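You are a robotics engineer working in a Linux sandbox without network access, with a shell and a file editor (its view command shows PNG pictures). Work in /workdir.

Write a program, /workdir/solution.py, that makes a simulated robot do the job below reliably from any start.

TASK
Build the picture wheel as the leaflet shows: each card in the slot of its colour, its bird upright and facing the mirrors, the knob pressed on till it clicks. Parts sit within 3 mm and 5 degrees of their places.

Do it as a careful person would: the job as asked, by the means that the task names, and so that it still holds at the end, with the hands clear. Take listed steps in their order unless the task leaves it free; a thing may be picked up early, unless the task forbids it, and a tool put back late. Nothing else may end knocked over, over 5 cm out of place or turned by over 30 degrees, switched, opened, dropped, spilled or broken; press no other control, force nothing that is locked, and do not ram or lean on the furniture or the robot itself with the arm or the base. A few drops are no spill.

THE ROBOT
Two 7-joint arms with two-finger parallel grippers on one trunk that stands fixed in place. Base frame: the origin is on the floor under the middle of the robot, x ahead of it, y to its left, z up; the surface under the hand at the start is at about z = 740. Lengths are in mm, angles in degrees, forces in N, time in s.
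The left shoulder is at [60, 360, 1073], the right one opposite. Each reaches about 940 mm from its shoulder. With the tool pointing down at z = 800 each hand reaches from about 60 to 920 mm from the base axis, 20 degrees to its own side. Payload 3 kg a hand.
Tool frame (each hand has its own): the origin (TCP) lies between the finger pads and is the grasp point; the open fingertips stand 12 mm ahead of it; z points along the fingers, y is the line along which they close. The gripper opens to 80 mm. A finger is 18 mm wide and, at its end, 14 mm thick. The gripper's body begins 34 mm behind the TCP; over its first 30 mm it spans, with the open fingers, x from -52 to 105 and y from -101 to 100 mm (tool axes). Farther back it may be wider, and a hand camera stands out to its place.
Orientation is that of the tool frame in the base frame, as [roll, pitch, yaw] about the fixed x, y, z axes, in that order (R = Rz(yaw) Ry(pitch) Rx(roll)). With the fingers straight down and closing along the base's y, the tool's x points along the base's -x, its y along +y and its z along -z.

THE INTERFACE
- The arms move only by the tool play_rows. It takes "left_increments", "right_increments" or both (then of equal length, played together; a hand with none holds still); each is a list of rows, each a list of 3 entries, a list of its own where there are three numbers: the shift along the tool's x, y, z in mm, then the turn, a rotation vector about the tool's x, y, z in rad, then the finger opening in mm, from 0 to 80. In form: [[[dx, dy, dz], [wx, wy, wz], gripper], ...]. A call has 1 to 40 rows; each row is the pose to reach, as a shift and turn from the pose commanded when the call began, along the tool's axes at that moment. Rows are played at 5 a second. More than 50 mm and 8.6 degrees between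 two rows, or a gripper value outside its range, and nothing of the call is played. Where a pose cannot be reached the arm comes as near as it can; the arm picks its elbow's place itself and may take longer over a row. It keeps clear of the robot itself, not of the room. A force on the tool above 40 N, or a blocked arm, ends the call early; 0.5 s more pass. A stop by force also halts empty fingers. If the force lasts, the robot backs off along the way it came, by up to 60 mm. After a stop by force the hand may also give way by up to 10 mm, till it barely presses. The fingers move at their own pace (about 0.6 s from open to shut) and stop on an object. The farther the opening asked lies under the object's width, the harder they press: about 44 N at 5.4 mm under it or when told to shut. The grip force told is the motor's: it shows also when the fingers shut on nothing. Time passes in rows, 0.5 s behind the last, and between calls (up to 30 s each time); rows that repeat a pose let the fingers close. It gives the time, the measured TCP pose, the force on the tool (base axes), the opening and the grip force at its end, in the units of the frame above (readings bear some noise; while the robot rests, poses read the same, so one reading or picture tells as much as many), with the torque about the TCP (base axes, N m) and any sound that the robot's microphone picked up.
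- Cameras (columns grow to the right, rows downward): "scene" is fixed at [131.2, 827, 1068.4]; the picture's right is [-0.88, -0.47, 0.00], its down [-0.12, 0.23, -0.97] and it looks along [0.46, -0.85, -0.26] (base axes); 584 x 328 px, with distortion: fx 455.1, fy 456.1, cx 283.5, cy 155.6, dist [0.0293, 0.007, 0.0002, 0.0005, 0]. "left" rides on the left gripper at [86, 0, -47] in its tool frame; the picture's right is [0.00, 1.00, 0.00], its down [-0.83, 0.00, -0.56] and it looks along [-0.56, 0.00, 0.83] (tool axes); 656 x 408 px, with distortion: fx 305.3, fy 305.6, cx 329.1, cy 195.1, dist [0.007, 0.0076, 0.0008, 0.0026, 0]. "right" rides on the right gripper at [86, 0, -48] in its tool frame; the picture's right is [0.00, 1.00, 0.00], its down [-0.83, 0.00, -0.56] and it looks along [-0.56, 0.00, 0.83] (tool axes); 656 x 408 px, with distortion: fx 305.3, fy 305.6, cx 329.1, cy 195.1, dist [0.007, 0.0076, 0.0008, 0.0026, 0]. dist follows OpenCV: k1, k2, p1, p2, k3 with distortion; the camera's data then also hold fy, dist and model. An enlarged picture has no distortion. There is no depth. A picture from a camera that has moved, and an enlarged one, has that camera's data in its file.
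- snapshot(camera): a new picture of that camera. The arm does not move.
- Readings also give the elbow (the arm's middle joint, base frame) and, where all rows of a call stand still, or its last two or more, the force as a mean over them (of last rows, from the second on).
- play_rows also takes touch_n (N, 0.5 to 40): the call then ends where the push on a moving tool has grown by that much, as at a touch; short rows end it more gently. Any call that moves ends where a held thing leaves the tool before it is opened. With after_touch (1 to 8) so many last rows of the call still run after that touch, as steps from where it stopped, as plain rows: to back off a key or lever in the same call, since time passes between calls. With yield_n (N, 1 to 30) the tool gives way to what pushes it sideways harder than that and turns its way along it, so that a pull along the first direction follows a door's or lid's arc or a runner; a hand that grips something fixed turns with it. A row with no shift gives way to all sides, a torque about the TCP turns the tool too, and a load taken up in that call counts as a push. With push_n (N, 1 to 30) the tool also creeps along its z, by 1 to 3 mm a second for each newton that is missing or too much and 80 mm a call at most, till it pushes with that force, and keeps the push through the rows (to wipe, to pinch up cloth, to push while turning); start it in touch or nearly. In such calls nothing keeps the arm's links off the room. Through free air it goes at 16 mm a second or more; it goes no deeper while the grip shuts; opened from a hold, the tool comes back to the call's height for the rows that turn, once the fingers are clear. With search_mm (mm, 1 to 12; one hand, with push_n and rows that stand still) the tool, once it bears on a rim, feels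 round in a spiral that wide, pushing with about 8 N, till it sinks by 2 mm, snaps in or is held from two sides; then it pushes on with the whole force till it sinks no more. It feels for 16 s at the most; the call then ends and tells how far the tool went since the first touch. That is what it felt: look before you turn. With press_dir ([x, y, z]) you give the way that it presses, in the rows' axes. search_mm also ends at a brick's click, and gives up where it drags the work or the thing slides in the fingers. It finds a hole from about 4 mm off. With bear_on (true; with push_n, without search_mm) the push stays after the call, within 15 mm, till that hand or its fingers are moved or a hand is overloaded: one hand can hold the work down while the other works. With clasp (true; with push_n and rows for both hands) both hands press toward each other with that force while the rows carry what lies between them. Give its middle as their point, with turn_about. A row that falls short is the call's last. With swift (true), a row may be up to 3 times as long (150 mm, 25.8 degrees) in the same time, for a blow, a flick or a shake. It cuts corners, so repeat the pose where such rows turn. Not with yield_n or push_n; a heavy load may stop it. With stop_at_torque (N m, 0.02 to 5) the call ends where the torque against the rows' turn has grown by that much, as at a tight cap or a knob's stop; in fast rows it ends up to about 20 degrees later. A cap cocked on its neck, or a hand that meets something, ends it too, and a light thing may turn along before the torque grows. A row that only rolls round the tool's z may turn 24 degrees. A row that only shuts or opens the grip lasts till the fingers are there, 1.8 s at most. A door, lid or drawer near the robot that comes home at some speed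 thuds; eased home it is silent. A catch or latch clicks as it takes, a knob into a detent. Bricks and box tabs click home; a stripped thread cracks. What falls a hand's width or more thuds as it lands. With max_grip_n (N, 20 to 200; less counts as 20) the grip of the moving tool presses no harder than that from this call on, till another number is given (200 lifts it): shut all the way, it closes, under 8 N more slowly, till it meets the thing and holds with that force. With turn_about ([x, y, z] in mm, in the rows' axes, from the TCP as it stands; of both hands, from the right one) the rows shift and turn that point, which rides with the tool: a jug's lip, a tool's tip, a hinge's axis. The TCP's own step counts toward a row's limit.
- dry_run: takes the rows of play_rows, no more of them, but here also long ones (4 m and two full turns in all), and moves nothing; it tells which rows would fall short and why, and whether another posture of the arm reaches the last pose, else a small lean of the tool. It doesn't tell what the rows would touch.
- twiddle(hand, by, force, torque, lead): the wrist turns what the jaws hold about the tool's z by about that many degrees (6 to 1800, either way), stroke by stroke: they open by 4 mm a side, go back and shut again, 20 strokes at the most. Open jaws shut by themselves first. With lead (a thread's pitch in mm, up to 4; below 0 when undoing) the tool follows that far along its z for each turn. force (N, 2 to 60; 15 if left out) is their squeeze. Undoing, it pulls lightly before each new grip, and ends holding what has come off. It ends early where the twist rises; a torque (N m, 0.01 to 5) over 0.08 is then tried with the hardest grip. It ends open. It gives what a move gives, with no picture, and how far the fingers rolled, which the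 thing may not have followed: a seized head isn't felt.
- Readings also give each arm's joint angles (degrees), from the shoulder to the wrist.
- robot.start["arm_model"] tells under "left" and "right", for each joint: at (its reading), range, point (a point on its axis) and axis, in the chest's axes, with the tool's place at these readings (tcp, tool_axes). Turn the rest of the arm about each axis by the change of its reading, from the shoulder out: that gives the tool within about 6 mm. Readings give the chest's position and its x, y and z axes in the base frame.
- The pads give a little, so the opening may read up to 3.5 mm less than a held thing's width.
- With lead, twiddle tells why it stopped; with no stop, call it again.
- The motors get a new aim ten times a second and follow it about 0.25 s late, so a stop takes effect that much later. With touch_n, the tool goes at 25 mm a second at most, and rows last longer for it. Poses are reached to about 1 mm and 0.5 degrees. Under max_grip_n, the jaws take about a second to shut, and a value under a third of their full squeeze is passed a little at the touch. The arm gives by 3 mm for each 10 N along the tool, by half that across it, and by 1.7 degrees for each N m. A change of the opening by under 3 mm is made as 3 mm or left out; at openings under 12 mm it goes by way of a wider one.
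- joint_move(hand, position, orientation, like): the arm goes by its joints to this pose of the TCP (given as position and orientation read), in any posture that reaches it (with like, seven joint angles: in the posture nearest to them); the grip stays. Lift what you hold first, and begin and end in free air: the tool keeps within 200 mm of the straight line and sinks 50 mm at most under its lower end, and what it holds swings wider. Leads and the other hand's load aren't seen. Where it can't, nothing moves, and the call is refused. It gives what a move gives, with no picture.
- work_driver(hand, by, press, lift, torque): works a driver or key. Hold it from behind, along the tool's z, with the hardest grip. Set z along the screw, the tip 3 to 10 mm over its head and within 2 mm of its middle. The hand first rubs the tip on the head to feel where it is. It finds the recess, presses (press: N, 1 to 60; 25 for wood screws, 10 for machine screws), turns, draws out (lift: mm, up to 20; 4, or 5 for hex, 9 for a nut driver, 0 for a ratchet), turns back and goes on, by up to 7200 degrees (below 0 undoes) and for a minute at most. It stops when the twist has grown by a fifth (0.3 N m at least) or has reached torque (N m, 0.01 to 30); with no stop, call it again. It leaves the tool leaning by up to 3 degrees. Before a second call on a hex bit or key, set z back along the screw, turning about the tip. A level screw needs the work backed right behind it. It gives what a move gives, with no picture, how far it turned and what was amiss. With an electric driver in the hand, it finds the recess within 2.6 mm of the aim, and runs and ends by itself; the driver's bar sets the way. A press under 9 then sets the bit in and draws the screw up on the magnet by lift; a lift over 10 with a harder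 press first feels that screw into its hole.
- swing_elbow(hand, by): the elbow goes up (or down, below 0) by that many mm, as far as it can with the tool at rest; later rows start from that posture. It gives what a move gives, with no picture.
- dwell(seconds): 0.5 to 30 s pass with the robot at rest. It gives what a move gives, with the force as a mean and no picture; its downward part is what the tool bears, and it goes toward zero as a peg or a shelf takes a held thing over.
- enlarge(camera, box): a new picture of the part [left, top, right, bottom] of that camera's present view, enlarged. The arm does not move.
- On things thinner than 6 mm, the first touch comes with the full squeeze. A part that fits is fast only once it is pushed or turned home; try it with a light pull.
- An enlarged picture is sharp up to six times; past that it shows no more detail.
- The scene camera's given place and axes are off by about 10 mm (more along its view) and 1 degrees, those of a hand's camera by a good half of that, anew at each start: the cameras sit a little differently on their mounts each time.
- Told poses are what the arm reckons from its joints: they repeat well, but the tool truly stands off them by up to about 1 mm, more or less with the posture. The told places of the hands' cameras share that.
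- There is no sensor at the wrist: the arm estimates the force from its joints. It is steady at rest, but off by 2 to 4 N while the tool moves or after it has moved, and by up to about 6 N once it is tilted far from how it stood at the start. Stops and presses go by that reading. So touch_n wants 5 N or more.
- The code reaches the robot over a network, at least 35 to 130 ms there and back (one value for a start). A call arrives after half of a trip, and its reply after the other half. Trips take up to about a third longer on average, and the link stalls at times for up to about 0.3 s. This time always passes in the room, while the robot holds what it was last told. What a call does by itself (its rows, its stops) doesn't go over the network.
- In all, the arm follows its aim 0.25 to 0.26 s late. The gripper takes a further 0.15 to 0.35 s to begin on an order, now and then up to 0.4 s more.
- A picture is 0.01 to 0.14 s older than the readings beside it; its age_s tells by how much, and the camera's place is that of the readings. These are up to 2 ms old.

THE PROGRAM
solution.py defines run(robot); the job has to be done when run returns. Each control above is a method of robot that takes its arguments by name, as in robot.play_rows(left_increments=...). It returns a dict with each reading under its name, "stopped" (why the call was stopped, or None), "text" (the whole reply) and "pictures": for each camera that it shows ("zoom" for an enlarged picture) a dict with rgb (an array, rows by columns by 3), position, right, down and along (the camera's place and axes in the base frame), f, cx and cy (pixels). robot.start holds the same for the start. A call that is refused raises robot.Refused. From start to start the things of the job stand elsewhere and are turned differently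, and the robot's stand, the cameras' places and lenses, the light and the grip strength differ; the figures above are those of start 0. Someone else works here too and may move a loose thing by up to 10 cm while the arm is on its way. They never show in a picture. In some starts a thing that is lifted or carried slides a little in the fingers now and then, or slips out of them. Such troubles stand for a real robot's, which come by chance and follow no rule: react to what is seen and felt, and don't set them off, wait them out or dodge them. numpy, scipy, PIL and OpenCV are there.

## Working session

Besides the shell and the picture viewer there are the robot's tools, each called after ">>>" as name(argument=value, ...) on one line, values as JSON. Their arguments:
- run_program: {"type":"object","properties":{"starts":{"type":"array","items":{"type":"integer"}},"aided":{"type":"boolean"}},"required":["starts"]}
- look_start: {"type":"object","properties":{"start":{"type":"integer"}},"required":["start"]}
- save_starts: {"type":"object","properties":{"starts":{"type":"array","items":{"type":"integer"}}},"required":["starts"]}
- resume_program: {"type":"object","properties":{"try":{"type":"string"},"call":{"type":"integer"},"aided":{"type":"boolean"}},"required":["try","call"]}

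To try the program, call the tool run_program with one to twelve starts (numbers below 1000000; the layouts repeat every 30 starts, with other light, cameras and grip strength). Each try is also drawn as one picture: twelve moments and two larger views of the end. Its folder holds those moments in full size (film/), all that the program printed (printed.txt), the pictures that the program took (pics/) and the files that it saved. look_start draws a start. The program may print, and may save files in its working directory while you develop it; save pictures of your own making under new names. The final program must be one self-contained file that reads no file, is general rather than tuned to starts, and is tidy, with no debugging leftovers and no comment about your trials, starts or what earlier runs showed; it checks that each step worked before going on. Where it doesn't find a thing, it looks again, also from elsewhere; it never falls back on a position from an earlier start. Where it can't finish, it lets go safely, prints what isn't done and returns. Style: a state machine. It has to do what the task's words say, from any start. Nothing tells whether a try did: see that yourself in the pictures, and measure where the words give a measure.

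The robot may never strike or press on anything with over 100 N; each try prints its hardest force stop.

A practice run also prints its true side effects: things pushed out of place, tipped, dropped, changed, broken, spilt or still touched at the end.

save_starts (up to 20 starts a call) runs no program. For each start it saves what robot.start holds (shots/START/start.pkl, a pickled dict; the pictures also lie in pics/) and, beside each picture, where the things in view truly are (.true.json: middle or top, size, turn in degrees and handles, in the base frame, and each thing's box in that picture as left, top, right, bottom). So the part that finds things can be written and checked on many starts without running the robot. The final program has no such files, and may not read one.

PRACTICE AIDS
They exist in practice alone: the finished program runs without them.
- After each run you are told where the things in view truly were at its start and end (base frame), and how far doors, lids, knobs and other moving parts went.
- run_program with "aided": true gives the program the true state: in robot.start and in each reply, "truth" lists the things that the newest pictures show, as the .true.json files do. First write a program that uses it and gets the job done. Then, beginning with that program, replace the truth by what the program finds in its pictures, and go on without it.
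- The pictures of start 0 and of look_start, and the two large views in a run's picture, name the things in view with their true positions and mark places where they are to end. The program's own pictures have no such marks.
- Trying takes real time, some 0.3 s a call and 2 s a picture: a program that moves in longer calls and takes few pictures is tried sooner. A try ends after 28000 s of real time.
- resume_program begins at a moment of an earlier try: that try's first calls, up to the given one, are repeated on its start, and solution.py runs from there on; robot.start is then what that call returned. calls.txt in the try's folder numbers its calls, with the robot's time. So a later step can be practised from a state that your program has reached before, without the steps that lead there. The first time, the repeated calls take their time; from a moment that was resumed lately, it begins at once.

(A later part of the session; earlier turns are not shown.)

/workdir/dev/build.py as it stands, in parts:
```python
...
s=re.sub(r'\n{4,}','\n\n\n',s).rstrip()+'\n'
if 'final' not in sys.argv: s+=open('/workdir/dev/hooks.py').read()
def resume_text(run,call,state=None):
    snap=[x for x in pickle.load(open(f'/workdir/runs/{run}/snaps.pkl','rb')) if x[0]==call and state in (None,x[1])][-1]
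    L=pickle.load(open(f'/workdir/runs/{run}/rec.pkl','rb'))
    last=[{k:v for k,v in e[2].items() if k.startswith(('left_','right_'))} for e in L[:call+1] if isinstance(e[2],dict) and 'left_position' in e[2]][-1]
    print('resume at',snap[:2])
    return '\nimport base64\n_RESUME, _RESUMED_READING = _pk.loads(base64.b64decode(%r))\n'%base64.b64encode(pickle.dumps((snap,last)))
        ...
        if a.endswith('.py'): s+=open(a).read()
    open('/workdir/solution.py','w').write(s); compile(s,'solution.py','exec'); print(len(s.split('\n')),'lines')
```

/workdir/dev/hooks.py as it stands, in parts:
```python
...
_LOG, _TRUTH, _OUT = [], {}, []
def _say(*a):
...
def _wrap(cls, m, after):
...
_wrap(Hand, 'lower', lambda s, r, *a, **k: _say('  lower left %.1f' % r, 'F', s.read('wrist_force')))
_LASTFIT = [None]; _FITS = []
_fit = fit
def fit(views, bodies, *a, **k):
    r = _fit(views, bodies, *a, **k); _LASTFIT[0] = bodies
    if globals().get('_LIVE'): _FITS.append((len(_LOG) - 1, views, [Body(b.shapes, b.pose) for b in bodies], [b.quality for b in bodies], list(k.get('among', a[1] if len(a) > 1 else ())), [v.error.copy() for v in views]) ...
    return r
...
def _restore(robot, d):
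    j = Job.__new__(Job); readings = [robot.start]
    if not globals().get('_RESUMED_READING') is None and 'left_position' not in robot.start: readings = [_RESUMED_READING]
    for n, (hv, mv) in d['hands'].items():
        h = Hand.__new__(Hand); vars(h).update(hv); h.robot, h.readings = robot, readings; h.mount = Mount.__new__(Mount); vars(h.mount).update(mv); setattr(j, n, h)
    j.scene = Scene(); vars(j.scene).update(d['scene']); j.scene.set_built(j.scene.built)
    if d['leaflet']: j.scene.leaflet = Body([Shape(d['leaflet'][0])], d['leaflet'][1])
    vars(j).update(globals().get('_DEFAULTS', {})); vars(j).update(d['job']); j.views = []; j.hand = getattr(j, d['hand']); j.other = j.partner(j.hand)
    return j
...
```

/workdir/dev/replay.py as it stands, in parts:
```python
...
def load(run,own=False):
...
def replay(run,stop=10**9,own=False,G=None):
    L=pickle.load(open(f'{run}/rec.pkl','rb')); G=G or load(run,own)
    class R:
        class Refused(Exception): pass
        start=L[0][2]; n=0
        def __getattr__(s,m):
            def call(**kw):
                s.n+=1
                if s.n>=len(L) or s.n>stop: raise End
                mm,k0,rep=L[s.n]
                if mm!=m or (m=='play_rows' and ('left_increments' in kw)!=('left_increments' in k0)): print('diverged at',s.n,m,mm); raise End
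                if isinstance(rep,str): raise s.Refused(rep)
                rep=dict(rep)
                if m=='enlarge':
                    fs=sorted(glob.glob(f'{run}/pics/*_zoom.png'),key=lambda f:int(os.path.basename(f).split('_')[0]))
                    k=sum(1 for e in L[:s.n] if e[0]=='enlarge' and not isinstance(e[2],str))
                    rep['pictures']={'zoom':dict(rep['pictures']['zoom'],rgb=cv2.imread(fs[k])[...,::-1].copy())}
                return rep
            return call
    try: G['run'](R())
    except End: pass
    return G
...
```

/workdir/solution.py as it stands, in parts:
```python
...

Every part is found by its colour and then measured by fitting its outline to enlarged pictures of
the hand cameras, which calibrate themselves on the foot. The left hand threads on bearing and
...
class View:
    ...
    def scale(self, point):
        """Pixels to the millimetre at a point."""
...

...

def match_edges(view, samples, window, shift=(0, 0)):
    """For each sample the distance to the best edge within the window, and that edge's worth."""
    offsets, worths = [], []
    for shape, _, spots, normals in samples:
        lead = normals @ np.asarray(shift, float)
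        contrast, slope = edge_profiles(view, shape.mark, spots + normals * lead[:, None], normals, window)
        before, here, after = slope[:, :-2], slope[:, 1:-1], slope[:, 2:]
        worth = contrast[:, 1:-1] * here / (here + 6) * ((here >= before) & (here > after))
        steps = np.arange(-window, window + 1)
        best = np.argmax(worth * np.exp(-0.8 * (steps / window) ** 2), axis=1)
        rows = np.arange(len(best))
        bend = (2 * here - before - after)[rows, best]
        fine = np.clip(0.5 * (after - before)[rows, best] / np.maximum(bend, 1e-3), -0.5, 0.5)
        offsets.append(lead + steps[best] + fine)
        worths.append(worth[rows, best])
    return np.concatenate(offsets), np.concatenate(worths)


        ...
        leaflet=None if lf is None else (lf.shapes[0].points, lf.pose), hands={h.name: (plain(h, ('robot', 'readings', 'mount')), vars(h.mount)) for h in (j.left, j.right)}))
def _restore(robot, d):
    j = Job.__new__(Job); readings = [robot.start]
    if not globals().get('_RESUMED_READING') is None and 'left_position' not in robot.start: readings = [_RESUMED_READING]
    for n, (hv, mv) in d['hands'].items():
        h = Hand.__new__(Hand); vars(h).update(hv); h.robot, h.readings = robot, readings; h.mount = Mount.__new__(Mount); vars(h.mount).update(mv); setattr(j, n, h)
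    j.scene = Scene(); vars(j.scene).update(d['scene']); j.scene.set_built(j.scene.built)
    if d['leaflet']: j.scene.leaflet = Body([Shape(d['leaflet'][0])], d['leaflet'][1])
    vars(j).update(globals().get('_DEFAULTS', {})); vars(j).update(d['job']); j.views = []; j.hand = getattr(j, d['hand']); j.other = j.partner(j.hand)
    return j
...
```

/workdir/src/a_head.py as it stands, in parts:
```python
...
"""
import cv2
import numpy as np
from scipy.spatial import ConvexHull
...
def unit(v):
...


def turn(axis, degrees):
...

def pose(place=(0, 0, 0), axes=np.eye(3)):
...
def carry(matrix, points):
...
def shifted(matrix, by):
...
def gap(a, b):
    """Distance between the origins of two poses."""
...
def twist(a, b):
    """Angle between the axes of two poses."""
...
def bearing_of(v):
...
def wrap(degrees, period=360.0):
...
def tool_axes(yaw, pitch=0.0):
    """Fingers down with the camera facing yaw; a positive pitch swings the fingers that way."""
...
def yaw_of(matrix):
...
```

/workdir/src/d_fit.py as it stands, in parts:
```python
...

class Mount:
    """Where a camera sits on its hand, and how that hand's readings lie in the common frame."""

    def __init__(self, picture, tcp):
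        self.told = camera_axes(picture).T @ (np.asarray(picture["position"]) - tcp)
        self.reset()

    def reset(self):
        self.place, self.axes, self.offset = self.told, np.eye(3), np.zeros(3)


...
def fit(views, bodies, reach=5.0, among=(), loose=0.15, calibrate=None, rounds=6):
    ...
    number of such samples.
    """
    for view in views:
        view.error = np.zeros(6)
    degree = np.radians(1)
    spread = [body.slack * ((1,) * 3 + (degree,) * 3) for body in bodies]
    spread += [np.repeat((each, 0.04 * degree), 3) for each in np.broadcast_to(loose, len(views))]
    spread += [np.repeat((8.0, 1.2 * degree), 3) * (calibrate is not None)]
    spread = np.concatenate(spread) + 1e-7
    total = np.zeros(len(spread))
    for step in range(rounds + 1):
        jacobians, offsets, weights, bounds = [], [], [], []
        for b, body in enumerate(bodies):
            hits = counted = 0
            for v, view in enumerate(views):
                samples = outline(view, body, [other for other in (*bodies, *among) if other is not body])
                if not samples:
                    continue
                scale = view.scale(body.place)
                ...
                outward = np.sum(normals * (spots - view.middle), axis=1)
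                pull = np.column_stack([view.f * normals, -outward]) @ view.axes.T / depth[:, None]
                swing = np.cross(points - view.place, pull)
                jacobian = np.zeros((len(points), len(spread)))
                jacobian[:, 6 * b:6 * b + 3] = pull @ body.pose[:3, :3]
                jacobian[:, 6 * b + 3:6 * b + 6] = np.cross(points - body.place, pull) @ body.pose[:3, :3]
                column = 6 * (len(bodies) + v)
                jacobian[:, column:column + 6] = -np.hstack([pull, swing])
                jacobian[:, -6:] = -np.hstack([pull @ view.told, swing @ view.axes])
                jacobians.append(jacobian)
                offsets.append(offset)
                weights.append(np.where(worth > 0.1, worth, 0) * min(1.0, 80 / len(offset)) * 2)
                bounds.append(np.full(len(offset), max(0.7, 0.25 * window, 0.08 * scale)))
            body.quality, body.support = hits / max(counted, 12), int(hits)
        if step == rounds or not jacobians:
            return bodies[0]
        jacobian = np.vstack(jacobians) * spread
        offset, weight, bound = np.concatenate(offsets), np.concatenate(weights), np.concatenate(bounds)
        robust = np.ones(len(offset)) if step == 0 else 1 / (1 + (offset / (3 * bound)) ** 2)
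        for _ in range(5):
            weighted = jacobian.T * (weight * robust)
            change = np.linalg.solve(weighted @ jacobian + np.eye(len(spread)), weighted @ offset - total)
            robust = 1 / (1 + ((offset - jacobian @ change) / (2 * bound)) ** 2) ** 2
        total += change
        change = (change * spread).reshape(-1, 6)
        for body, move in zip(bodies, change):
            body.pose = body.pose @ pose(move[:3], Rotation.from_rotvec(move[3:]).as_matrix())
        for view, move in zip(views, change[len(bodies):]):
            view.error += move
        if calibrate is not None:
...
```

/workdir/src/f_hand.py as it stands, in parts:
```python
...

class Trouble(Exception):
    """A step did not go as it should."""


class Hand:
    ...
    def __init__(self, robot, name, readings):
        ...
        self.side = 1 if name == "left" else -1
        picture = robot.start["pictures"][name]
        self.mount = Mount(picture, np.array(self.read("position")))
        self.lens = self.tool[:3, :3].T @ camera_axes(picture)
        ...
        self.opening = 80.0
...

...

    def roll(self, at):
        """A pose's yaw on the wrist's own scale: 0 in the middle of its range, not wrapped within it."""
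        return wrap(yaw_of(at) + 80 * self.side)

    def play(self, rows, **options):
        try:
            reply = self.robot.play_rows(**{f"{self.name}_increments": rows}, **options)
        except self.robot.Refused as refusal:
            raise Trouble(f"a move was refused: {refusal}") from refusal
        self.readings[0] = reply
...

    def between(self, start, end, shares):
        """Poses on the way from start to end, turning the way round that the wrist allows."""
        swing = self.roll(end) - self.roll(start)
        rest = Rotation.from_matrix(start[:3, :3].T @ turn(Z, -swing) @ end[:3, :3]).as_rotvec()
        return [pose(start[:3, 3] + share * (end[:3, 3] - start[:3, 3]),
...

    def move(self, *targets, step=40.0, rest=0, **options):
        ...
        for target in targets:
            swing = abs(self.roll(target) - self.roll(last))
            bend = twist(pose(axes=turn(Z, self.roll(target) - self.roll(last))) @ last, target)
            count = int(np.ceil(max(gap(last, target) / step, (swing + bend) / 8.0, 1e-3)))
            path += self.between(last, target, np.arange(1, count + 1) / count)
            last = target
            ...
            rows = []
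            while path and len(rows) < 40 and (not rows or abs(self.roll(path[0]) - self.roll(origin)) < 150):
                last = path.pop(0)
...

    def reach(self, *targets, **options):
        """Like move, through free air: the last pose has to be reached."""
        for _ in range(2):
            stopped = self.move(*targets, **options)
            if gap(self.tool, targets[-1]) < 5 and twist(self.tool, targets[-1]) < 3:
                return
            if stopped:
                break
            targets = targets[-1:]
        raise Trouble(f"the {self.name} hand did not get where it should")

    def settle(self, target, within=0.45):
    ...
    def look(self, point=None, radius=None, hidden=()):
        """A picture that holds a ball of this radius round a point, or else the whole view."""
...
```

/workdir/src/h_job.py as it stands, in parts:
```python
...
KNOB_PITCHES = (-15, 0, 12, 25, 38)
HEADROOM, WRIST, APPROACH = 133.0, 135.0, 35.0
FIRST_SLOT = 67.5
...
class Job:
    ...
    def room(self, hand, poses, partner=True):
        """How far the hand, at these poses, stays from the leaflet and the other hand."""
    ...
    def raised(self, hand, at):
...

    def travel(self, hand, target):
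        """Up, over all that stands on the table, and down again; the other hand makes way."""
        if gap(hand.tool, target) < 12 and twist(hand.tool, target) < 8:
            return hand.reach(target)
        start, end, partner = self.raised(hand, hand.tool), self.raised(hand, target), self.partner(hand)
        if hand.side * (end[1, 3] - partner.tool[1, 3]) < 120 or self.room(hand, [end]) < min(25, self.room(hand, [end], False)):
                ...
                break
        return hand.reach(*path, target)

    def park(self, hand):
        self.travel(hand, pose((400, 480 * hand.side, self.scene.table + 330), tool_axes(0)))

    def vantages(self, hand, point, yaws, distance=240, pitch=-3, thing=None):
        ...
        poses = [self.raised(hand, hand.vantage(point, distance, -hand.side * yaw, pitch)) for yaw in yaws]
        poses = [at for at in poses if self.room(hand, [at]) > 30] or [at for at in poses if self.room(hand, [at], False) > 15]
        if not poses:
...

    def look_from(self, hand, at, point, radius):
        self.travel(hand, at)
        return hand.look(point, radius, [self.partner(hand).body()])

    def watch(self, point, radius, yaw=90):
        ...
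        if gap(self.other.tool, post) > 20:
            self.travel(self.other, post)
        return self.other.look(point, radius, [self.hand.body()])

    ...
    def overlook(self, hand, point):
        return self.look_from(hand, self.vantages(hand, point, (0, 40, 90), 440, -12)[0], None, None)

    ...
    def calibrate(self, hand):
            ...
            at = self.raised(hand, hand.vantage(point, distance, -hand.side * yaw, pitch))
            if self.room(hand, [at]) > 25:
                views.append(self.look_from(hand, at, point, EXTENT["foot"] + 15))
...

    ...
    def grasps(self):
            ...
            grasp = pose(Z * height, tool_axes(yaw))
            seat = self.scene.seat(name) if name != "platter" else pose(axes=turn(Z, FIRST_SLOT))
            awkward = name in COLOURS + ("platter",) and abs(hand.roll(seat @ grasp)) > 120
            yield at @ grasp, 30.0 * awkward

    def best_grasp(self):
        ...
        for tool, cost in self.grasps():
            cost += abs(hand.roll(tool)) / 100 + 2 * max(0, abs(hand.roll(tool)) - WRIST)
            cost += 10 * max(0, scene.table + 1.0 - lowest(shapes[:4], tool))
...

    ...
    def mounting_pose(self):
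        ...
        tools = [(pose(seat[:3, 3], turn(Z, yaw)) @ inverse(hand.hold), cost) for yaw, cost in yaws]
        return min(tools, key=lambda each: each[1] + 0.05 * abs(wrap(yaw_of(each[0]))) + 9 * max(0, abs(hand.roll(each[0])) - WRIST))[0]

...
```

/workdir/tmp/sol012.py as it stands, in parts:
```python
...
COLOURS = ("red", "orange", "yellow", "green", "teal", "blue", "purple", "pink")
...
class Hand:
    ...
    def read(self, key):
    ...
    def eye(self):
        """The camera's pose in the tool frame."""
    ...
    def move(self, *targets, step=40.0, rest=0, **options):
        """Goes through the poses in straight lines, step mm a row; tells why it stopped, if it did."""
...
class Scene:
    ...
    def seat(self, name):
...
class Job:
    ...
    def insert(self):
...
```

```bash
cd /workdir && cat > dev/errs.py <<'E'
import sys,io,contextlib,re,numpy as np
sys.path.insert(0,'/workdir/dev')
import replay
from multiprocessing import Pool
def one(run):
    b=io.StringIO()
    with contextlib.redirect_stdout(b): replay.replay('/workdir/runs/'+run)
    return b.getvalue()
if __name__=='__main__':
    outs=Pool(2).map(one,sys.argv[1:]); T={}
    for run,o in zip(sys.argv[1:],outs):
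        cur=''
        for l in o.split('\n'):
            if l.startswith('['): cur=l.split()[1].strip(']')
            if 'diverged' in l: print(run,l)
            m=re.search(r'(ERR|REL) \[([^\]]*)\]',l)
            if m:
                w=l.split(); kind=w[0]; name=w[1] if kind=='measure' else w[2] if kind=='at' else cur
                if name in 'red orange yellow green teal blue purple pink'.split(): name='card'
                T.setdefault((kind,name),[]).append([float(x) for x in m.group(2).split()])
    np.set_printoptions(precision=2,suppress=True)
    for k,v in sorted(T.items()):
        v=np.array(v); print(k,len(v),'mean',v.mean(0),'rms',np.sqrt((v**2).mean(0)),'max',np.abs(v).max(0))
E
time python dev/errs.py 012_start0 012_start2 012_start18 012_start4
python - <<'E'
import re
p='/workdir/src/d_fit.py'; s=open(p).read()
s=s.replace("""    spread = np.concatenate(spread) + 1e-7
    total = np.zeros(len(spread))
""","""    moves = 6 * len(spread)
    spread += [[EDGE_DOUBT * view.f for view in views]] * len(bodies)
    spread = np.concatenate(spread) + 1e-7
    total = np.zeros(len(spread))
""")
s=s.replace("""                jacobian[:, -6:] = -np.hstack([pull @ view.told, swing @ view.axes])
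""","""                jacobian[:, moves - 6:moves] = -np.hstack([pull @ view.told, swing @ view.axes])
                jacobian[:, moves + b * len(views) + v] = 1
""")
s=s.replace("""        total += change
        change = (change * spread).reshape(-1, 6)
""","""        total[:moves] += change[:moves]
        change = (change * spread)[:moves].reshape(-1, 6)
""")
s=s.replace("""class Mount:""","""EDGE_DOUBT = 0.0006  # blur and glare make an outline look wider or narrower by about this angle (rad)


class Mount:""")
open(p,'w').write(s)
E
python dev/errs.py 012_start0 012_start2 012_start18 012_start4
```

```text
('at', 'bearing') 4 mean [ 0.33  0.5  -0.97] rms [0.71 0.79 1.18] max [0.9 1.2 2.1]
('at', 'card') 88 mean [-0.17  0.48 -0.51] rms [0.62 0.87 0.68] max [1.6 2.2 2.6]
('at', 'drum') 11 mean [-0.1   0.88  0.19] rms [0.65 1.13 0.36] max [1.5 2.  0.5]
('at', 'platter') 4 mean [ 0.5   0.53 -0.78] rms [0.64 0.79 0.92] max [1.1 1.2 1.6]
('calibrated', 'foot') 8 mean [-0.03  0.15 -0.03] rms [0.51 0.76 0.57] max [1.  1.4 1.1]
('load', 'bearing') 4 mean [ 0.   -0.05 -0.3 ] rms [0.21 0.42 0.34] max [0.3 0.6 0.5]
('load', 'card') 32 mean [-0.23  0.28 -0.1 ] rms [0.5  0.68 0.45] max [1.2 1.5 1. ]
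('load', 'drum') 4 mean [-0.33  0.62 -0.17] rms [0.62 0.76 0.39] max [1.1 1.1 0.6]
('load', 'platter') 4 mean [-0.1   0.12 -0.43] rms [0.32 0.65 0.62] max [0.4 0.8 0.9]
('measure', 'bearing') 4 mean [ 0.53  0.3  -0.9 ] rms [0.78 0.59 1.05] max [1.3 0.9 1.8]
('measure', 'card') 32 mean [ 0.54  0.86 -0.85] rms [0.79 1.01 1.16] max [1.4 2.  2.3]
('measure', 'drum') 4 mean [-1.1  -0.    2.45] rms [1.14 0.72 2.61] max [1.6 0.9 3. ]
('measure', 'foot') 8 mean [ 0.03  0.69 -0.09] rms [0.56 1.03 0.53] max [1.  1.5 1. ]
('measure', 'knob') 17 mean [ 1.74  1.51 -3.  ] rms [1.77 1.58 3.18] max [2.  2.1 4.1]
('measure', 'platter') 4 mean [ 0.08  0.43 -0.97] rms [0.4  0.74 1.15] max [0.6 1.1 2. ]
012_start0 diverged at 70 play_rows enlarge
012_start2 diverged at 34 play_rows enlarge
012_start18 diverged at 34 play_rows enlarge
012_start4 diverged at 34 play_rows enlarge
('at', 'bearing') 1 mean [-0.9  1.1 -0.3] rms [0.9 1.1 0.3] max [0.9 1.1 0.3]
('calibrated', 'foot') 8 mean [-0.01  0.14 -0.01] rms [0.5  0.76 0.53] max [1.  1.4 0.8]
('load', 'bearing') 1 mean [ 0.2  0.4 -0.5] rms [0.2 0.4 0.5] max [0.2 0.4 0.5]
('measure', 'bearing') 1 mean [-0.4  1.1  0.3] rms [0.4 1.1 0.3] max [0.4 1.1 0.3]
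('measure', 'platter') 1 mean [-0.5  0.9 -0.6] rms [0.5 0.9 0.6] max [0.5 0.9 0.6]
real	1m28.292s
user	2m50.347s
sys	0m1.520s
```

```bash
cd /workdir && python - <<'E'
p='/workdir/dev/replay.py'; s=open(p).read()
s=s.replace("""                s.n+=1
                if s.n>=len(L) or s.n>stop: raise End
""","""                if s.n+1>=len(L) or s.n+1>stop: raise End
                if m!='enlarge' and (L[s.n+1][0]=='enlarge' or ('left_increments' in kw)!=('left_increments' in L[s.n+1][1])):
                    s.extra+=1
                    if s.extra>6: print('diverged at',s.n); raise End
                    G['_SKEW'][0]+=1
                    return dict([e[2] for e in L[:s.n+1] if e[0]!='enlarge' and isinstance(e[2],dict)][-1],stopped=None)
                s.extra=0
                while m=='enlarge' and s.n+1<len(L) and L[s.n+1][0]!='enlarge':
                    s.n+=1; G['_SKEW'][0]-=1
                    if isinstance(L[s.n][2],dict): G['_JOB'].left.readings[0]=L[s.n][2]
                s.n+=1
                if s.n>=len(L): raise End
                if m=='enlarge' and kw['camera']!=L[s.n][1]['camera']: print('diverged (camera) at',s.n); raise End
""").replace("start=L[0][2]; n=0","start=L[0][2]; n=0; extra=0").replace("G=G or load(run,own)","G=G or load(run,own); G['_SKEW']=[0]")
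open(p,'w').write(s)
p='/workdir/dev/hooks.py'; s=open(p).read()
s=s.replace("_FITS.append((len(_LOG) - 1,","_FITS.append((len(_LOG) - 1 - _SKEW[0],")
open(p,'w').write(s)
E
python dev/errs.py 012_start0 012_start2 012_start18 012_start4
```

```text
012_start0 diverged at 69
012_start2 diverged at 33
012_start18 diverged at 33
012_start4 diverged at 33
('at', 'bearing') 1 mean [-0.9  1.1 -0.3] rms [0.9 1.1 0.3] max [0.9 1.1 0.3]
('calibrated', 'foot') 8 mean [-0.01  0.14 -0.01] rms [0.5  0.76 0.53] max [1.  1.4 0.8]
('load', 'bearing') 1 mean [ 0.2  0.4 -0.5] rms [0.2 0.4 0.5] max [0.2 0.4 0.5]
('measure', 'bearing') 1 mean [-0.4  1.1  0.3] rms [0.4 1.1 0.3] max [0.4 1.1 0.3]
('measure', 'platter') 1 mean [-0.5  0.9 -0.6] rms [0.5 0.9 0.6] max [0.5 0.9 0.6]
```

```bash
cd /workdir && python - <<'E'
p='/workdir/dev/replay.py'; s=open(p).read()
s=s.replace("G['_SKEW']=[0]\n","G['_SKEW']=[0]\n    if not own: G['Hand'].reach=lambda s,*t,**k: s.move(*t)\n",1)
open(p,'w').write(s)
E
python dev/errs.py 012_start0 012_start2 012_start18 012_start4
```

```text
012_start0 diverged (camera) at 71
012_start2 diverged (camera) at 49
012_start18 diverged (camera) at 76
012_start4 diverged (camera) at 74
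('at', 'bearing') 2 mean [-0.45  0.25 -0.1 ] rms [0.64 0.89 0.22] max [0.9 1.1 0.3]
('calibrated', 'foot') 8 mean [-0.01  0.14 -0.01] rms [0.5  0.76 0.53] max [1.  1.4 0.8]
('load', 'bearing') 2 mean [-0.05  0.35 -0.35] rms [0.25 0.35 0.38] max [0.3 0.4 0.5]
('measure', 'bearing') 4 mean [ 0.32  0.5  -0.2 ] rms [0.62 0.71 0.63] max [1.  1.1 1.2]
('measure', 'platter') 2 mean [-0.1   0.25 -0.55] rms [0.41 0.7  0.55] max [0.5 0.9 0.6]
```

```bash
cd /workdir && cat > dev/replay.py <<'E'
"""replay.py RUN [calls..] [own]: feeds a recorded run's replies to the present code, state by state from the recorded snapshots."""
import sys,pickle,glob,os,copy
import numpy as np, cv2
sys.path.insert(0,'/workdir/dev')
class End(BaseException): pass
def load(run,own=False):
    import build
    G={'_LIVE':True,'__name__':'sol','_SKEW':[0]}
    exec(compile(open(f'{run}/solution.py').read() if own else build.s,'solution.py','exec'),G)
    if not own: G['Hand'].reach=lambda s,*t,**k: s.move(*t)
    return G
def replay(run,want=None,own=False,G=None,recal=True,states=None):
    L=pickle.load(open(f'{run}/rec.pkl','rb')); G=G or load(run,own); S=pickle.load(open(f'{run}/snaps.pkl','rb'))
    fs=sorted(glob.glob(f'{run}/pics/*_zoom.png'),key=lambda f:int(os.path.basename(f).split('_')[0]))
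    moved=lambda e: isinstance(e[2],dict) and 'left_position' in e[2] and e[0]!='enlarge'
    class R:
        class Refused(Exception): pass
        start=L[0][2]; n=0; extra=0; hi=0
        def __getattr__(s,m):
            def call(**kw):
                if m=='dry_run' and L[min(s.n+1,len(L)-1)][0]!='dry_run': return {'text':''}
                if m!='enlarge' and (s.n>=s.hi or L[s.n+1][0]!=m or ('left_increments' in kw)!=('left_increments' in L[s.n+1][1])):
                    s.extra+=1
                    if s.extra>8: print('diverged at',s.n); raise End
                    G['_SKEW'][0]+=1
                    return dict([e[2] for e in L[:s.n+1] if moved(e)][-1],stopped=None)
                s.extra=0
                while m=='enlarge' and s.n<s.hi and L[s.n+1][0]!='enlarge':
                    s.n+=1; G['_SKEW'][0]-=1
                    if moved(L[s.n]): G['_JOB'].left.readings[0]=L[s.n][2]
                s.n+=1
                if s.n>s.hi or m=='enlarge' and kw['camera']!=L[s.n][1]['camera']: print('diverged (camera) at',s.n); raise End
                rep=L[s.n][2]
                if isinstance(rep,str): raise s.Refused(rep)
                rep=dict(rep)
                if m=='enlarge':
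                    k=sum(1 for e in L[:s.n] if e[0]=='enlarge' and not isinstance(e[2],str))
                    rep['pictures']={'zoom':dict(rep['pictures']['zoom'],rgb=cv2.imread(fs[k])[...,::-1].copy())}
                return rep
            return call
    mounts=None
    for i,(n,state,snap) in enumerate(S):
        hi=S[i+1][0] if i+1<len(S) else len(L)-1
        if hi==n or not hasattr(G['Job'],state): continue
        if want and not any(n<c<=hi for c in want): continue
        if states and state not in states: continue
        r=R(); r.n,r.hi=n,hi; G['_SKEW'][0]=0; rec=G['_Rec'](r); G['_LOG'][:]=L[:n+1]
        for k,e in enumerate(L[:n+1]):
            for t in (e[2].get('truth') or [] if isinstance(e[2],dict) else []): G['_TRUTH'][t['name']]=(t,k)
        j=G['_JOB']=G['_restore'](rec,copy.deepcopy(snap)); j.left.readings[0]=[e[2] for e in L[:n+1] if moved(e)][-1]
        if mounts:
            for h in (j.left,j.right): vars(h.mount).update(mounts[h.name])
        try: getattr(j,state)()
        except (End,G['Trouble']): pass
        if state=='survey' and recal and getattr(j,'calibrated',0): mounts={h.name:dict(vars(h.mount)) for h in (j.left,j.right)}
    return G
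def draw(G,entry):
    n,views,bodies,q,among,errs=entry; out=[]
    for view,er in zip(views,errs):
        view.error=er; im=np.clip(view.rgb,0,255).astype(np.uint8).copy()
        for b in bodies:
            S=G['outline'](view,b,[o for o in bodies if o is not b]+among)
            if not S: continue
            off,w=G['match_edges'](view,S,3); tol=max(1.3,.2*view.scale(b.place))
            for p,o,ww in zip(np.vstack([s[2] for s in S]),off,w):
                cv2.circle(im,(int(p[0]*16),int(p[1]*16)),22,(0,255,0) if abs(o)<tol and ww>.15 else (255,0,255),-1,cv2.LINE_AA,4)
        cv2.putText(im,'#%d q %s'%(n,np.round(q,2)),(5,20),0,.6,(255,255,0),2); out.append(cv2.resize(im,(656,408)))
    return out
def sheet(ims,path='/workdir/tmp/a.png',cols=3,scale=1.):
    cols=min(cols,len(ims)); ims=ims+[np.zeros_like(ims[0])]*(-len(ims)%cols)
    W=np.vstack([np.hstack(ims[k:k+cols]) for k in range(0,len(ims),cols)])
    cv2.imwrite(path,cv2.resize(W,None,fx=scale,fy=scale,interpolation=cv2.INTER_AREA)[...,::-1])
if __name__=='__main__':
    run=sys.argv[1]; calls=[int(a) for a in sys.argv[2:] if a.isdigit()]
    G=replay(run,calls,own='own' in sys.argv)
    ims=[]
    for c in calls:
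        e=[f for f in G['_FITS'] if f[0]==c]
        if e: ims+=draw(G,e[-1])
    if ims: sheet(ims,scale=.8)
E
python dev/errs.py 012_start0 012_start2 012_start18 012_start4 | grep -v diverged
```

```text
('at', 'bearing') 4 mean [ 0.07  0.38 -0.53] rms [0.6  0.77 0.82] max [0.9 1.1 1.6]
('at', 'card') 88 mean [-0.19  0.49 -0.32] rms [0.62 0.85 0.54] max [1.5 1.9 2.4]
('at', 'drum') 11 mean [-0.04  0.9   0.01] rms [0.62 1.11 0.2 ] max [1.3 1.9 0.3]
('at', 'platter') 4 mean [ 0.55  0.53 -0.78] rms [0.66 0.79 0.91] max [1.1 1.2 1.6]
('calibrated', 'foot') 8 mean [-0.01  0.14 -0.01] rms [0.5  0.76 0.53] max [1.  1.4 0.8]
('load', 'bearing') 4 mean [ 0.05 -0.05 -0.45] rms [0.27 0.42 0.49] max [0.4 0.6 0.7]
('load', 'card') 32 mean [-0.3   0.18 -0.29] rms [0.54 0.71 0.52] max [1.2 1.5 1.2]
('load', 'drum') 4 mean [-0.38  0.53 -0.23] rms [0.71 0.69 0.36] max [1.3 1.1 0.6]
('load', 'platter') 4 mean [-0.03  0.07 -0.53] rms [0.39 0.66 0.69] max [0.6 0.8 1. ]
('measure', 'bearing') 4 mean [ 0.32  0.5  -0.25] rms [0.62 0.71 0.67] max [1.  1.1 1.3]
('measure', 'card') 32 mean [ 0.32  0.72 -0.41] rms [0.68 0.9  1.03] max [1.3 1.9 2.3]
('measure', 'drum') 4 mean [-1.1   0.05  2.45] rms [1.15 0.77 2.61] max [1.6 0.9 3. ]
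('measure', 'foot') 7 mean [ 0.23  0.61 -0.23] rms [0.57 0.96 0.53] max [1.1 1.5 1. ]
('measure', 'knob') 16 mean [ 0.66  0.7  -0.01] rms [0.68 0.81 0.66] max [0.9 1.2 1.9]
('measure', 'platter') 4 mean [ 0.12  0.4  -1.  ] rms [0.38 0.7  1.19] max [0.5 1.  2.1]
```

```bash
cd /workdir && cat > dev/fk.py <<'E'
import pickle,numpy as np
from scipy.spatial.transform import Rotation as Ro
from scipy.optimize import least_squares
np.set_printoptions(precision=0,suppress=True,linewidth=200)
L=pickle.load(open('/workdir/runs/012_start0/rec.pkl','rb')); AM=L[0][2]['arm_model']
def fk(q,h='right'):
    am=AM[h]; T=np.eye(4)
    for a,p,d in zip(am['axis'],am['point'],np.array(q)-am['at']):
        R=Ro.from_rotvec(np.array(a)*np.radians(d)).as_matrix(); E=np.eye(4); E[:3,:3]=R; E[:3,3]=p-R@p; T=T@E
    E=np.eye(4); E[:3,:3]=np.array(am['tool_axes']).T; E[:3,3]=am['tcp']; T=T@E; T[2,3]+=1073; return T
def ik(T,q0,h='right',w=.05):
    def r(q):
        F=fk(q,h); return np.r_[F[:3,3]-T[:3,3],300*Ro.from_matrix(F[:3,:3].T@T[:3,:3]).as_rotvec(),w*(q-q0)]
    return least_squares(r,q0).x
if __name__=='__main__':
    print(AM['left']['range'],AM['left']['axis'])
    for h,q in [('right',[71,33,-38,112,29,45,-6]),('right',[83,42,-45,107,39,48,30]),('right',[86,18,-43,113,16,57,35]),('right',[101,18,-85,139,23,44,-57]),('right',[153,-40,-105,116,-52,59,64]),('right',[138,-27,-134,144,-51,25,-48]),('left',[89,-68,-91,140,-39,48,-63]),('right',[-52,35,60,122,-40,50,33]),('right',[-127,84,124,174,-57,76,5])]:
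        T=fk(q,h); sd=1 if h=='left' else -1
        head=np.degrees(np.arctan2(T[1,3]-360*sd,T[0,3]-60))*-sd; yaw=np.degrees(np.arctan2(T[1,1],T[0,1]))-90
        j7=((head+sd*yaw)+45+180)%360-180-45
        like=np.array([head,20,0,120,0,50,j7]); g=ik(T,like,h)
        P=np.array([fk(np.array(q)+(g-q)*s,h)[:3,3]-T[:3,3] for s in np.linspace(0,1,21)])
        print(h,q,'->',g,'dev max',np.linalg.norm(P,axis=1).max().round(),'z',P[:,2].min().round(),P[:,2].max().round(),'worst',P[np.argmax(np.linalg.norm(P,axis=1))])
E
python dev/fk.py
```

```text
[[-164.0, 164.0], [-99.0, 99.0], [-164.0, 164.0], [6.0, 174.0], [-164.0, 164.0], [-33.0, 179.0], [-209.0, 119.0]] [[0.0, 0.0, -1.0], [0.3506, 0.9365, 0.0], [0.0577, -0.0216, -0.9981], [0.4369, 0.8995, 0.0058], [-0.7413, 0.3564, 0.5688], [0.4334, 0.9012, 0.0002], [0.0005, -0.0004, 1.0]]
right [71, 33, -38, 112, 29, 45, -6] -> [ 35.  26.   0. 113.   1.  41.  12.] dev max 20.0 z -18.0 0.0 worst [ -5.  -7. -18.]
right [83, 42, -45, 107, 39, 48, 30] -> [ 42.  31.  -0. 109.  -0.  40.  54.] dev max 35.0 z -31.0 0.0 worst [ -6. -16. -31.]
right [86, 18, -43, 113, 16, 57, 35] -> [ 46.  13.   0. 113.   1.  55.  45.] dev max 13.0 z -13.0 0.0 worst [ -1.  -2. -13.]
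right [101, 18, -85, 139, 23, 44, -57] -> [ 15.   1.   0. 140.  -3.  41. -38.] dev max 50.0 z -47.0 0.0 worst [-18.  -4. -47.]
right [153, -40, -105, 116, -52, 59, 64] -> [ 41.  13.  -1. 120.  -5.  43.  35.] dev max 221.0 z 0.0 220.0 worst [  7. -22. 220.]
right [138, -27, -134, 144, -51, 25, -48] -> [ 13.  17.  -0. 148.  -0.  15. -84.] dev max 175.0 z 0.0 161.0 worst [ 68.  -6. 161.]
left [89, -68, -91, 140, -39, 48, -63] -> [   5.    0.   -6.  139.   51.   56. -127.] dev max 178.0 z 0.0 163.0 worst [ -6.  72. 163.]
right [-52, 35, 60, 122, -40, 50, 33] -> [  6.  18.   0. 124.   1.  41.   6.] dev max 51.0 z -45.0 0.0 worst [-23.   5. -45.]
right [-127, 84, 124, 174, -57, 76, 5] -> [  9. -58.  -4. 179.   4.  50. -39.] dev max 292.0 z -180.0 0.0 worst [-227.  -36. -180.]
```

```bash
cd /workdir && python - <<'E'
import json,glob,numpy as np
for s in range(30):
    T={}
    for f in sorted(glob.glob(f'shots/{s}/**/*.true.json',recursive=True)):
        d=json.load(open(f)); d=d if isinstance(d,list) else d.get('things',d)
        for t in d: T[t['name']]=t
    f=np.array(T['walnut wheel foot']['centre']); R=np.array([60,-360]); Lf=np.array([60,360])
    dr=lambda n,S: int(np.linalg.norm(np.array(T[n]['centre'][:2])-S)) if n in T else -1
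    cards=[dr(n,R) for n in T if 'bird card' in n and 'board' not in n]
    print(s,f[:2],'R',dr('walnut wheel foot',R),'L',dr('walnut wheel foot',Lf),'bear',dr('brass bearing',Lf),'plat',dr('slotted platter',Lf),'drum',dr('mirror drum',R),'knob',dr('ball knob',R),'cards',min(cards),max(cards),'leaflet',T.get('picture wheel leaflet',{}).get('centre'))
E
```

```text
0 [531.  58.] R 629 L 559 bear 404 plat 565 drum 605 knob 384 cards 441 548 leaflet None
1 [632.  30.] R 692 L 660 bear 446 plat 588 drum 643 knob 573 cards 433 550 leaflet None
2 [454.  73.] R 585 L 487 bear 393 plat 556 drum 697 knob 659 cards 440 555 leaflet None
3 [485.  90.] R 618 L 503 bear 426 plat 561 drum 612 knob 645 cards 438 549 leaflet None
4 [372.  -8.] R 470 L 482 bear 326 plat 461 drum 518 knob 583 cards 332 457 leaflet [830.0, 159.0, 873.0]
5 [518.  30.] R 601 L 564 bear 359 plat 490 drum 554 knob 525 cards 374 494 leaflet None
6 [604. -21.] R 640 L 664 bear 424 plat 581 drum 625 knob 642 cards 423 500 leaflet [932.0, -19.0, 873.0]
7 [428.  14.] R 524 L 505 bear 370 plat 528 drum 666 knob 612 cards 381 501 leaflet None
8 [631.  74.] R 717 L 638 bear 479 plat 620 drum 735 knob 434 cards 479 591 leaflet None
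9 [372.  26.] R 496 L 457 bear 301 plat 473 drum 608 knob 563 cards 340 463 leaflet [852.0, -7.0, 873.0]
10 [662.   4.] R 703 L 699 bear 541 plat 678 drum 761 knob 501 cards 552 664 leaflet None
11 [501.  96.] R 634 L 513 bear 398 plat 565 drum 672 knob 569 cards 422 544 leaflet None
12 [600.  43.] R 673 L 626 bear 495 plat 628 drum 744 knob 523 cards 529 626 leaflet None
13 [514. -46.] R 552 L 609 bear 470 plat 625 drum 620 knob 721 cards 463 571 leaflet [1004.0, 37.0, 873.0]
14 [566.  17.] R 631 L 611 bear 530 plat 673 drum 778 knob 489 cards 556 668 leaflet None
15 [574.  90.] R 683 L 580 bear 434 plat 568 drum 559 knob 660 cards 398 511 leaflet [906.0, -4.0, 873.0]
16 [485.  64.] R 600 L 517 bear 393 plat 548 drum 647 knob 400 cards 434 569 leaflet None
17 [514. -75.] R 536 L 628 bear 374 plat 528 drum 590 knob 513 cards 379 476 leaflet [854.0, -65.0, 873.0]
18 [653.  21.] R 704 L 683 bear 469 plat 637 drum 688 knob 642 cards 451 545 leaflet [965.0, 40.0, 873.0]
19 [617. -73.] R 626 L 705 bear 535 plat 682 drum 758 knob 742 cards 525 609 leaflet None
20 [610.  85.] R 707 L 614 bear 442 plat 606 drum 751 knob 469 cards 499 626 leaflet [985.0, 34.0, 873.0]
21 [459.  71.] R 587 L 492 bear 353 plat 523 drum 573 knob 650 cards 369 491 leaflet None
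22 [579. -29.] R 615 L 648 bear 470 plat 629 drum 711 knob 512 cards 479 574 leaflet None
23 [379.  49.] R 518 L 445 bear 316 plat 451 drum 537 knob 495 cards 335 463 leaflet [816.0, 168.0, 873.0]
24 [507. -45.] R 546 L 603 bear 392 plat 527 drum 608 knob 492 cards 369 467 leaflet [862.0, 29.0, 873.0]
25 [411.  96.] R 575 L 439 bear 332 plat 463 drum 561 knob 433 cards 334 474 leaflet [809.0, 27.0, 873.0]
26 [572.  44.] R 652 L 601 bear 360 plat 495 drum 558 knob 335 cards 394 510 leaflet [841.0, 136.0, 873.0]
27 [440.  74.] R 576 L 475 bear 416 plat 538 drum 571 knob 301 cards 305 433 leaflet [852.0, -15.0, 873.0]
28 [437.  39.] R 548 L 495 bear 337 plat 472 drum 552 knob 529 cards 342 469 leaflet [812.0, -50.0, 873.0]
29 [517.  66.] R 624 L 543 bear 307 plat 466 drum 510 knob 584 cards 297 433 leaflet None
```

```bash
cd /workdir && python - <<'E'
p='/workdir/src/f_hand.py'; s=open(p).read()
s=s.replace('''class Trouble(Exception):''','''WRIST = 150.0


class Trouble(Exception):''')
s=s.replace('''        picture = robot.start["pictures"][name]
''','''        self.shoulder = np.add(robot.start["chest position"], robot.start["arm_model"][name]["point"][0])
        picture = robot.start["pictures"][name]
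''')
s=s.replace('''    def roll(self, at):
        """A pose's yaw on the wrist's own scale: 0 in the middle of its range, not wrapped within it."""
        return wrap(yaw_of(at) + 80 * self.side)

    def play(self, rows, **options):
        try:
            reply = self.robot.play_rows(**{f"{self.name}_increments": rows}, **options)
        except self.robot.Refused as refusal:
''','''    def heading(self, at):
        return bearing_of(at[:3, 3] - self.shoulder)

    def roll(self, at):
        """How far a pose turns the last joint from the middle of its range."""
        return wrap(yaw_of(at) - self.heading(at) + 45 * self.side)

    def swing(self, start, end):
        """The change of yaw between two poses, the way round that the wrist allows."""
        return self.roll(end) - self.roll(start) + self.heading(end) - self.heading(start)

    def strain(self, at):
        """By how many millimetres and degrees a pose lies outside what the arm does with ease."""
        arm = carry(at, -Z * 207) - self.shoulder
        length = np.linalg.norm(arm - 88 * unit(arm - at[:3, 2] * (arm @ at[:3, 2])))
        return max(0, 290 - length, length - 706) + max(0, abs(self.roll(at)) - WRIST)

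    def play(self, rows, **options):
        return self.order(self.robot.play_rows, **{f"{self.name}_increments": rows}, **options)

    def order(self, control, **arguments):
        try:
            reply = control(**arguments)
        except self.robot.Refused as refusal:
''')
s=s.replace('''        """Poses on the way from start to end, turning the way round that the wrist allows."""
        swing = self.roll(end) - self.roll(start)
''','''        """Poses on the way from start to end."""
        swing = self.swing(start, end)
''')
s=s.replace('''            swing = abs(self.roll(target) - self.roll(last))
            bend = twist(pose(axes=turn(Z, self.roll(target) - self.roll(last))) @ last, target)
            count = int(np.ceil(max(gap(last, target) / step, (swing + bend) / 8.0, 1e-3)))
''','''            swing = self.swing(last, target)
            bend = twist(pose(axes=turn(Z, swing)) @ last, target)
            count = int(np.ceil(max(gap(last, target) / step, (abs(swing) + bend) / 8.0, 1e-3)))
''')
s=s.replace("abs(self.roll(path[0]) - self.roll(origin)) < 150","abs(self.swing(origin, path[0])) < 150")
s=s.replace('''    def reach(self, *targets, **options):
        """Like move, through free air: the last pose has to be reached."""
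        for _ in range(2):
            stopped = self.move(*targets, **options)
            if gap(self.tool, targets[-1]) < 5 and twist(self.tool, targets[-1]) < 3:
                return
            if stopped:
                break
            targets = targets[-1:]
        raise Trouble(f"the {self.name} hand did not get where it should")
''','''    def reach(self, *targets, within=5.0):
        """Like move, through free air: the last pose has to be reached."""
        for _ in range(2):
            stopped = self.move(*targets)
            if gap(self.tool, targets[-1]) < within and twist(self.tool, targets[-1]) < 0.6 * within:
                return
            if stopped:
                break
            targets = targets[-1:]
        raise Trouble(f"the {self.name} hand did not get where it should")

    def elbow_astray(self):
        joints = self.read("joint angles")
        return max(abs(joints[2]), abs(joints[4]) - 80) > (70 if self.part else 30)

    def raise_elbow(self):
        """Brings the arm back to its plain posture, the elbow on top, from which it creeps away as it works."""
        like = [-self.side * self.heading(self.tool), 20, 0, 120, 0, 50, self.side * self.roll(self.tool) - 45]
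        with contextlib.suppress(self.robot.Refused):
            self.readings[0] = self.robot.joint_move(hand=self.name, position=self.read("position"),
                                                     orientation=self.read("orientation"), like=like)
''')
s=s.replace('''        return self.order(self.robot.play_rows, **{f"{self.name}_increments": rows}, **options)

    def order(self, control, **arguments):
        try:
            reply = control(**arguments)
''','''        try:
            reply = self.robot.play_rows(**{f"{self.name}_increments": rows}, **options)
''')
open(p,'w').write(s)
p='/workdir/src/a_head.py'; s=open(p).read()
s=s.replace("import cv2\n","import contextlib\n\nimport cv2\n")
open(p,'w').write(s)
p='/workdir/src/h_job.py'; s=open(p).read()
s=s.replace("HEADROOM, WRIST, APPROACH = 133.0, 135.0, 35.0","HEADROOM, APPROACH = 133.0, 35.0")
s=s.replace('''    def travel(self, hand, target):
        """Up, over all that stands on the table, and down again; the other hand makes way."""
        if gap(hand.tool, target) < 12 and twist(hand.tool, target) < 8:
            return hand.reach(target)
''','''    def travel(self, hand, target, within=5.0):
        """Up, over all that stands on the table, and down again; the other hand makes way."""
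        if gap(hand.tool, target) < 12 and twist(hand.tool, target) < 8:
            return hand.reach(target, within=within)
        aloft = shifted(self.raised(hand, shifted(hand.tool, -Z * 50)), Z * 50)
        if hand.elbow_astray() and self.room(hand, [aloft]) > 35:
            hand.reach(aloft, within=20)
            hand.raise_elbow()
''')
s=s.replace("return hand.reach(*path, target)","return hand.reach(*path, target, within=within)")
s=s.replace("pose((400, 480 * hand.side, self.scene.table + 330), tool_axes(0)))","pose((450, 480 * hand.side, self.scene.table + 300), tool_axes(0)), within=40)")
s=s.replace('''        poses = [at for at in poses if self.room(hand, [at]) > 30] or''','''        poses = [at for at in poses if hand.strain(at) == 0] or sorted(poses, key=hand.strain)
        poses = [at for at in poses if self.room(hand, [at]) > 30] or''')
s=s.replace('''        self.travel(hand, at)
        return hand.look(point, radius, [self.partner''','''        self.travel(hand, at, within=30)
        return hand.look(point, radius, [self.partner''')
s=s.replace("self.travel(self.other, post)","self.travel(self.other, post, within=30)")
s=s.replace("if self.room(hand, [at]) > 25:","if self.room(hand, [at]) > 25 and hand.strain(at) < 10:")
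s=s.replace("(0, 40, 90), 440, -12)","(0, 40, 90, 140), 440, -12)")
s=s.replace("awkward = name in COLOURS + (\"platter\",) and abs(hand.roll(seat @ grasp)) > 120","awkward = name in COLOURS + (\"platter\",) and abs(hand.roll(seat @ grasp)) > 130")
s=s.replace("seat = self.scene.seat(name) if name != \"platter\" else pose(axes=turn(Z, FIRST_SLOT))","seat = self.scene.seat(name) if name != \"platter\" else pose(self.scene.seat(name)[:3, 3], turn(Z, FIRST_SLOT))")
s=s.replace("cost += abs(hand.roll(tool)) / 100 + 2 * max(0, abs(hand.roll(tool)) - WRIST)","cost += abs(hand.roll(tool)) / 100 + 2 * hand.strain(tool)")
s=s.replace("9 * max(0, abs(hand.roll(each[0])) - WRIST))[0]","9 * hand.strain(each[0]))[0]")
open(p,'w').write(s)
p='/workdir/dev/hooks.py'; s=open(p).read()
s=s.replace("_LASTFIT = [None]","_wrap(Hand, 'raise_elbow', lambda s, r: _say('  elbow', s.name, _LOG[-2][2].get(s.name + '_joint angles'), '->', s.read('joint angles')))\n_LASTFIT = [None]")
s=s.replace("h.robot, h.readings = robot, readings;","h.robot, h.readings = robot, readings; h.shoulder = np.array([60., 360 * h.side, 1073]);")
open(p,'w').write(s)
E
python - <<'E'
import pickle
L=pickle.load(open('/workdir/runs/012_start0/rec.pkl','rb')); print([k for k in L[0][2]]); print(L[0][2]['arm_model']['left']['point'][0], type(L[0][2]['left_position']))
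E
grep -n "WRIST\|roll(" src/h_job.py; python dev/build.py resume 012_start18 338 locate
```

```text
['stopped', 'text', 'clock', 'left_position', 'left_orientation', 'left_wrist_force', 'left_wrist_torque', 'left_grip_width', 'left_gripper_force', 'left_joint angles', 'left_elbow', 'right_position', 'right_orientation', 'right_wrist_force', 'right_wrist_torque', 'right_grip_width', 'right_gripper_force', 'right_joint angles', 'right_elbow', 'chest position', 'chest axes', 'truth', 'pictures', 'arm_model']
[60.0, 360.0, 0.0] <class 'list'>
252:            awkward = name in COLOURS + ("platter",) and abs(hand.roll(seat @ grasp)) > 130
265:            cost += abs(hand.roll(tool)) / 100 + 2 * hand.strain(tool)
485:        tool = min((self.scene.seat(colour) @ pose(Z * 55, tool_axes(yaw)) for yaw in (90, -90)), key=lambda at: abs(hand.roll(at)))
resume at (338, 'locate')
1611 lines
```

>>> resume_program(try="012_start18", call=338, aided=true)

```text
start 18: the program ran to its end; ended at 874 s after 189 calls; force stops 0; side effects: none; picture: runs/013_start18/film.png
truly, at the start (base frame, mm): walnut wheel foot middle [653.0, 21.0, 799.0], turned -47.0 degrees; brass bearing middle [521.0, 270.0, 752.0], turned -50.0 degrees; slotted platter middle [690.0, 261.0, 762.0], turned -44.0 degrees; mirror drum middle [731.0, -207.0, 779.0], turned -152.0 degrees; red bird card middle [578.0, -240.0, 774.0], turned -88.0 degrees; orange bird card middle [510.0, -296.0, 774.0], turned -88.0 degrees; yellow bird card middle [581.0, -348.0, 774.0], turned -88.0 degrees; green bird card middle [507.0, -188.0, 774.0], turned -88.0 degrees; teal bird card middle [511.0, -350.0, 774.0], turned -88.0 degrees; blue bird card middle [580.0, -294.0, 774.0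], turned -88.0 degrees; purple bird card middle [508.0, -242.0, 774.0], turned -88.0 degrees; pink bird card middle [577.0, -186.0, 774.0], turned -88.0 degrees; ball knob middle [701.0, -317.0, 759.0], turned 159.0 degrees; platter board middle [655.0, 260.0, 750.0], turned -89.0 degrees; bird card board middle [604.0, -266.0, 748.0], turned -88.0 degrees; picture wheel leaflet middle [965.0, 40.0, 873.0], turned -100.0 degrees
truly, at the end (base frame, mm): walnut wheel foot middle [653.0, 20.0, 799.0], turned -47.0 degrees; slotted platter middle [653.0, 20.0, 794.0], turned 154.0 degrees; mirror drum middle [653.0, 20.0, 817.0], turned -72.0 degrees; red bird card middle [622.0, -42.0, 812.0], turned 154.0 degrees; orange bird card middle [587.0, -2.0, 812.0], turned 109.0 degrees; yellow bird card middle [590.0, 51.0, 812.0], turned 64.0 degrees; green bird card middle [631.0, 87.0, 812.0], turned 18.0 degrees; teal bird card middle [684.0, 83.0, 812.0], turned -26.0 degrees; blue bird card middle [720.0, 43.0, 812.0], turned -71.0 degrees; purple bird card middle [716.0, -10.0, 812.0], turned -116.0 degrees; pink bird card middle [676.0, -46.0, 812.0], turned -161.0 degrees; ball knob middle [653.0, 20.0, 861.0], turned 158.0 degrees; bird card board middle [604.0, -266.0, 748.0], turned -88.0 degrees; platter board middle [655.0, 260.0, 750.0], turned -89.0 degrees
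knob: it is no longer in its place
knob: it is no longer in its place
knob: it is no longer in its place
knob: it is no longer in its place
knob: it is no longer in its place
knob: it is no longer in its place
knob: it is no longer in its place
knob: it is no longer in its place
Not done: knob
calls 190 clock 874.1 cpu 75
```

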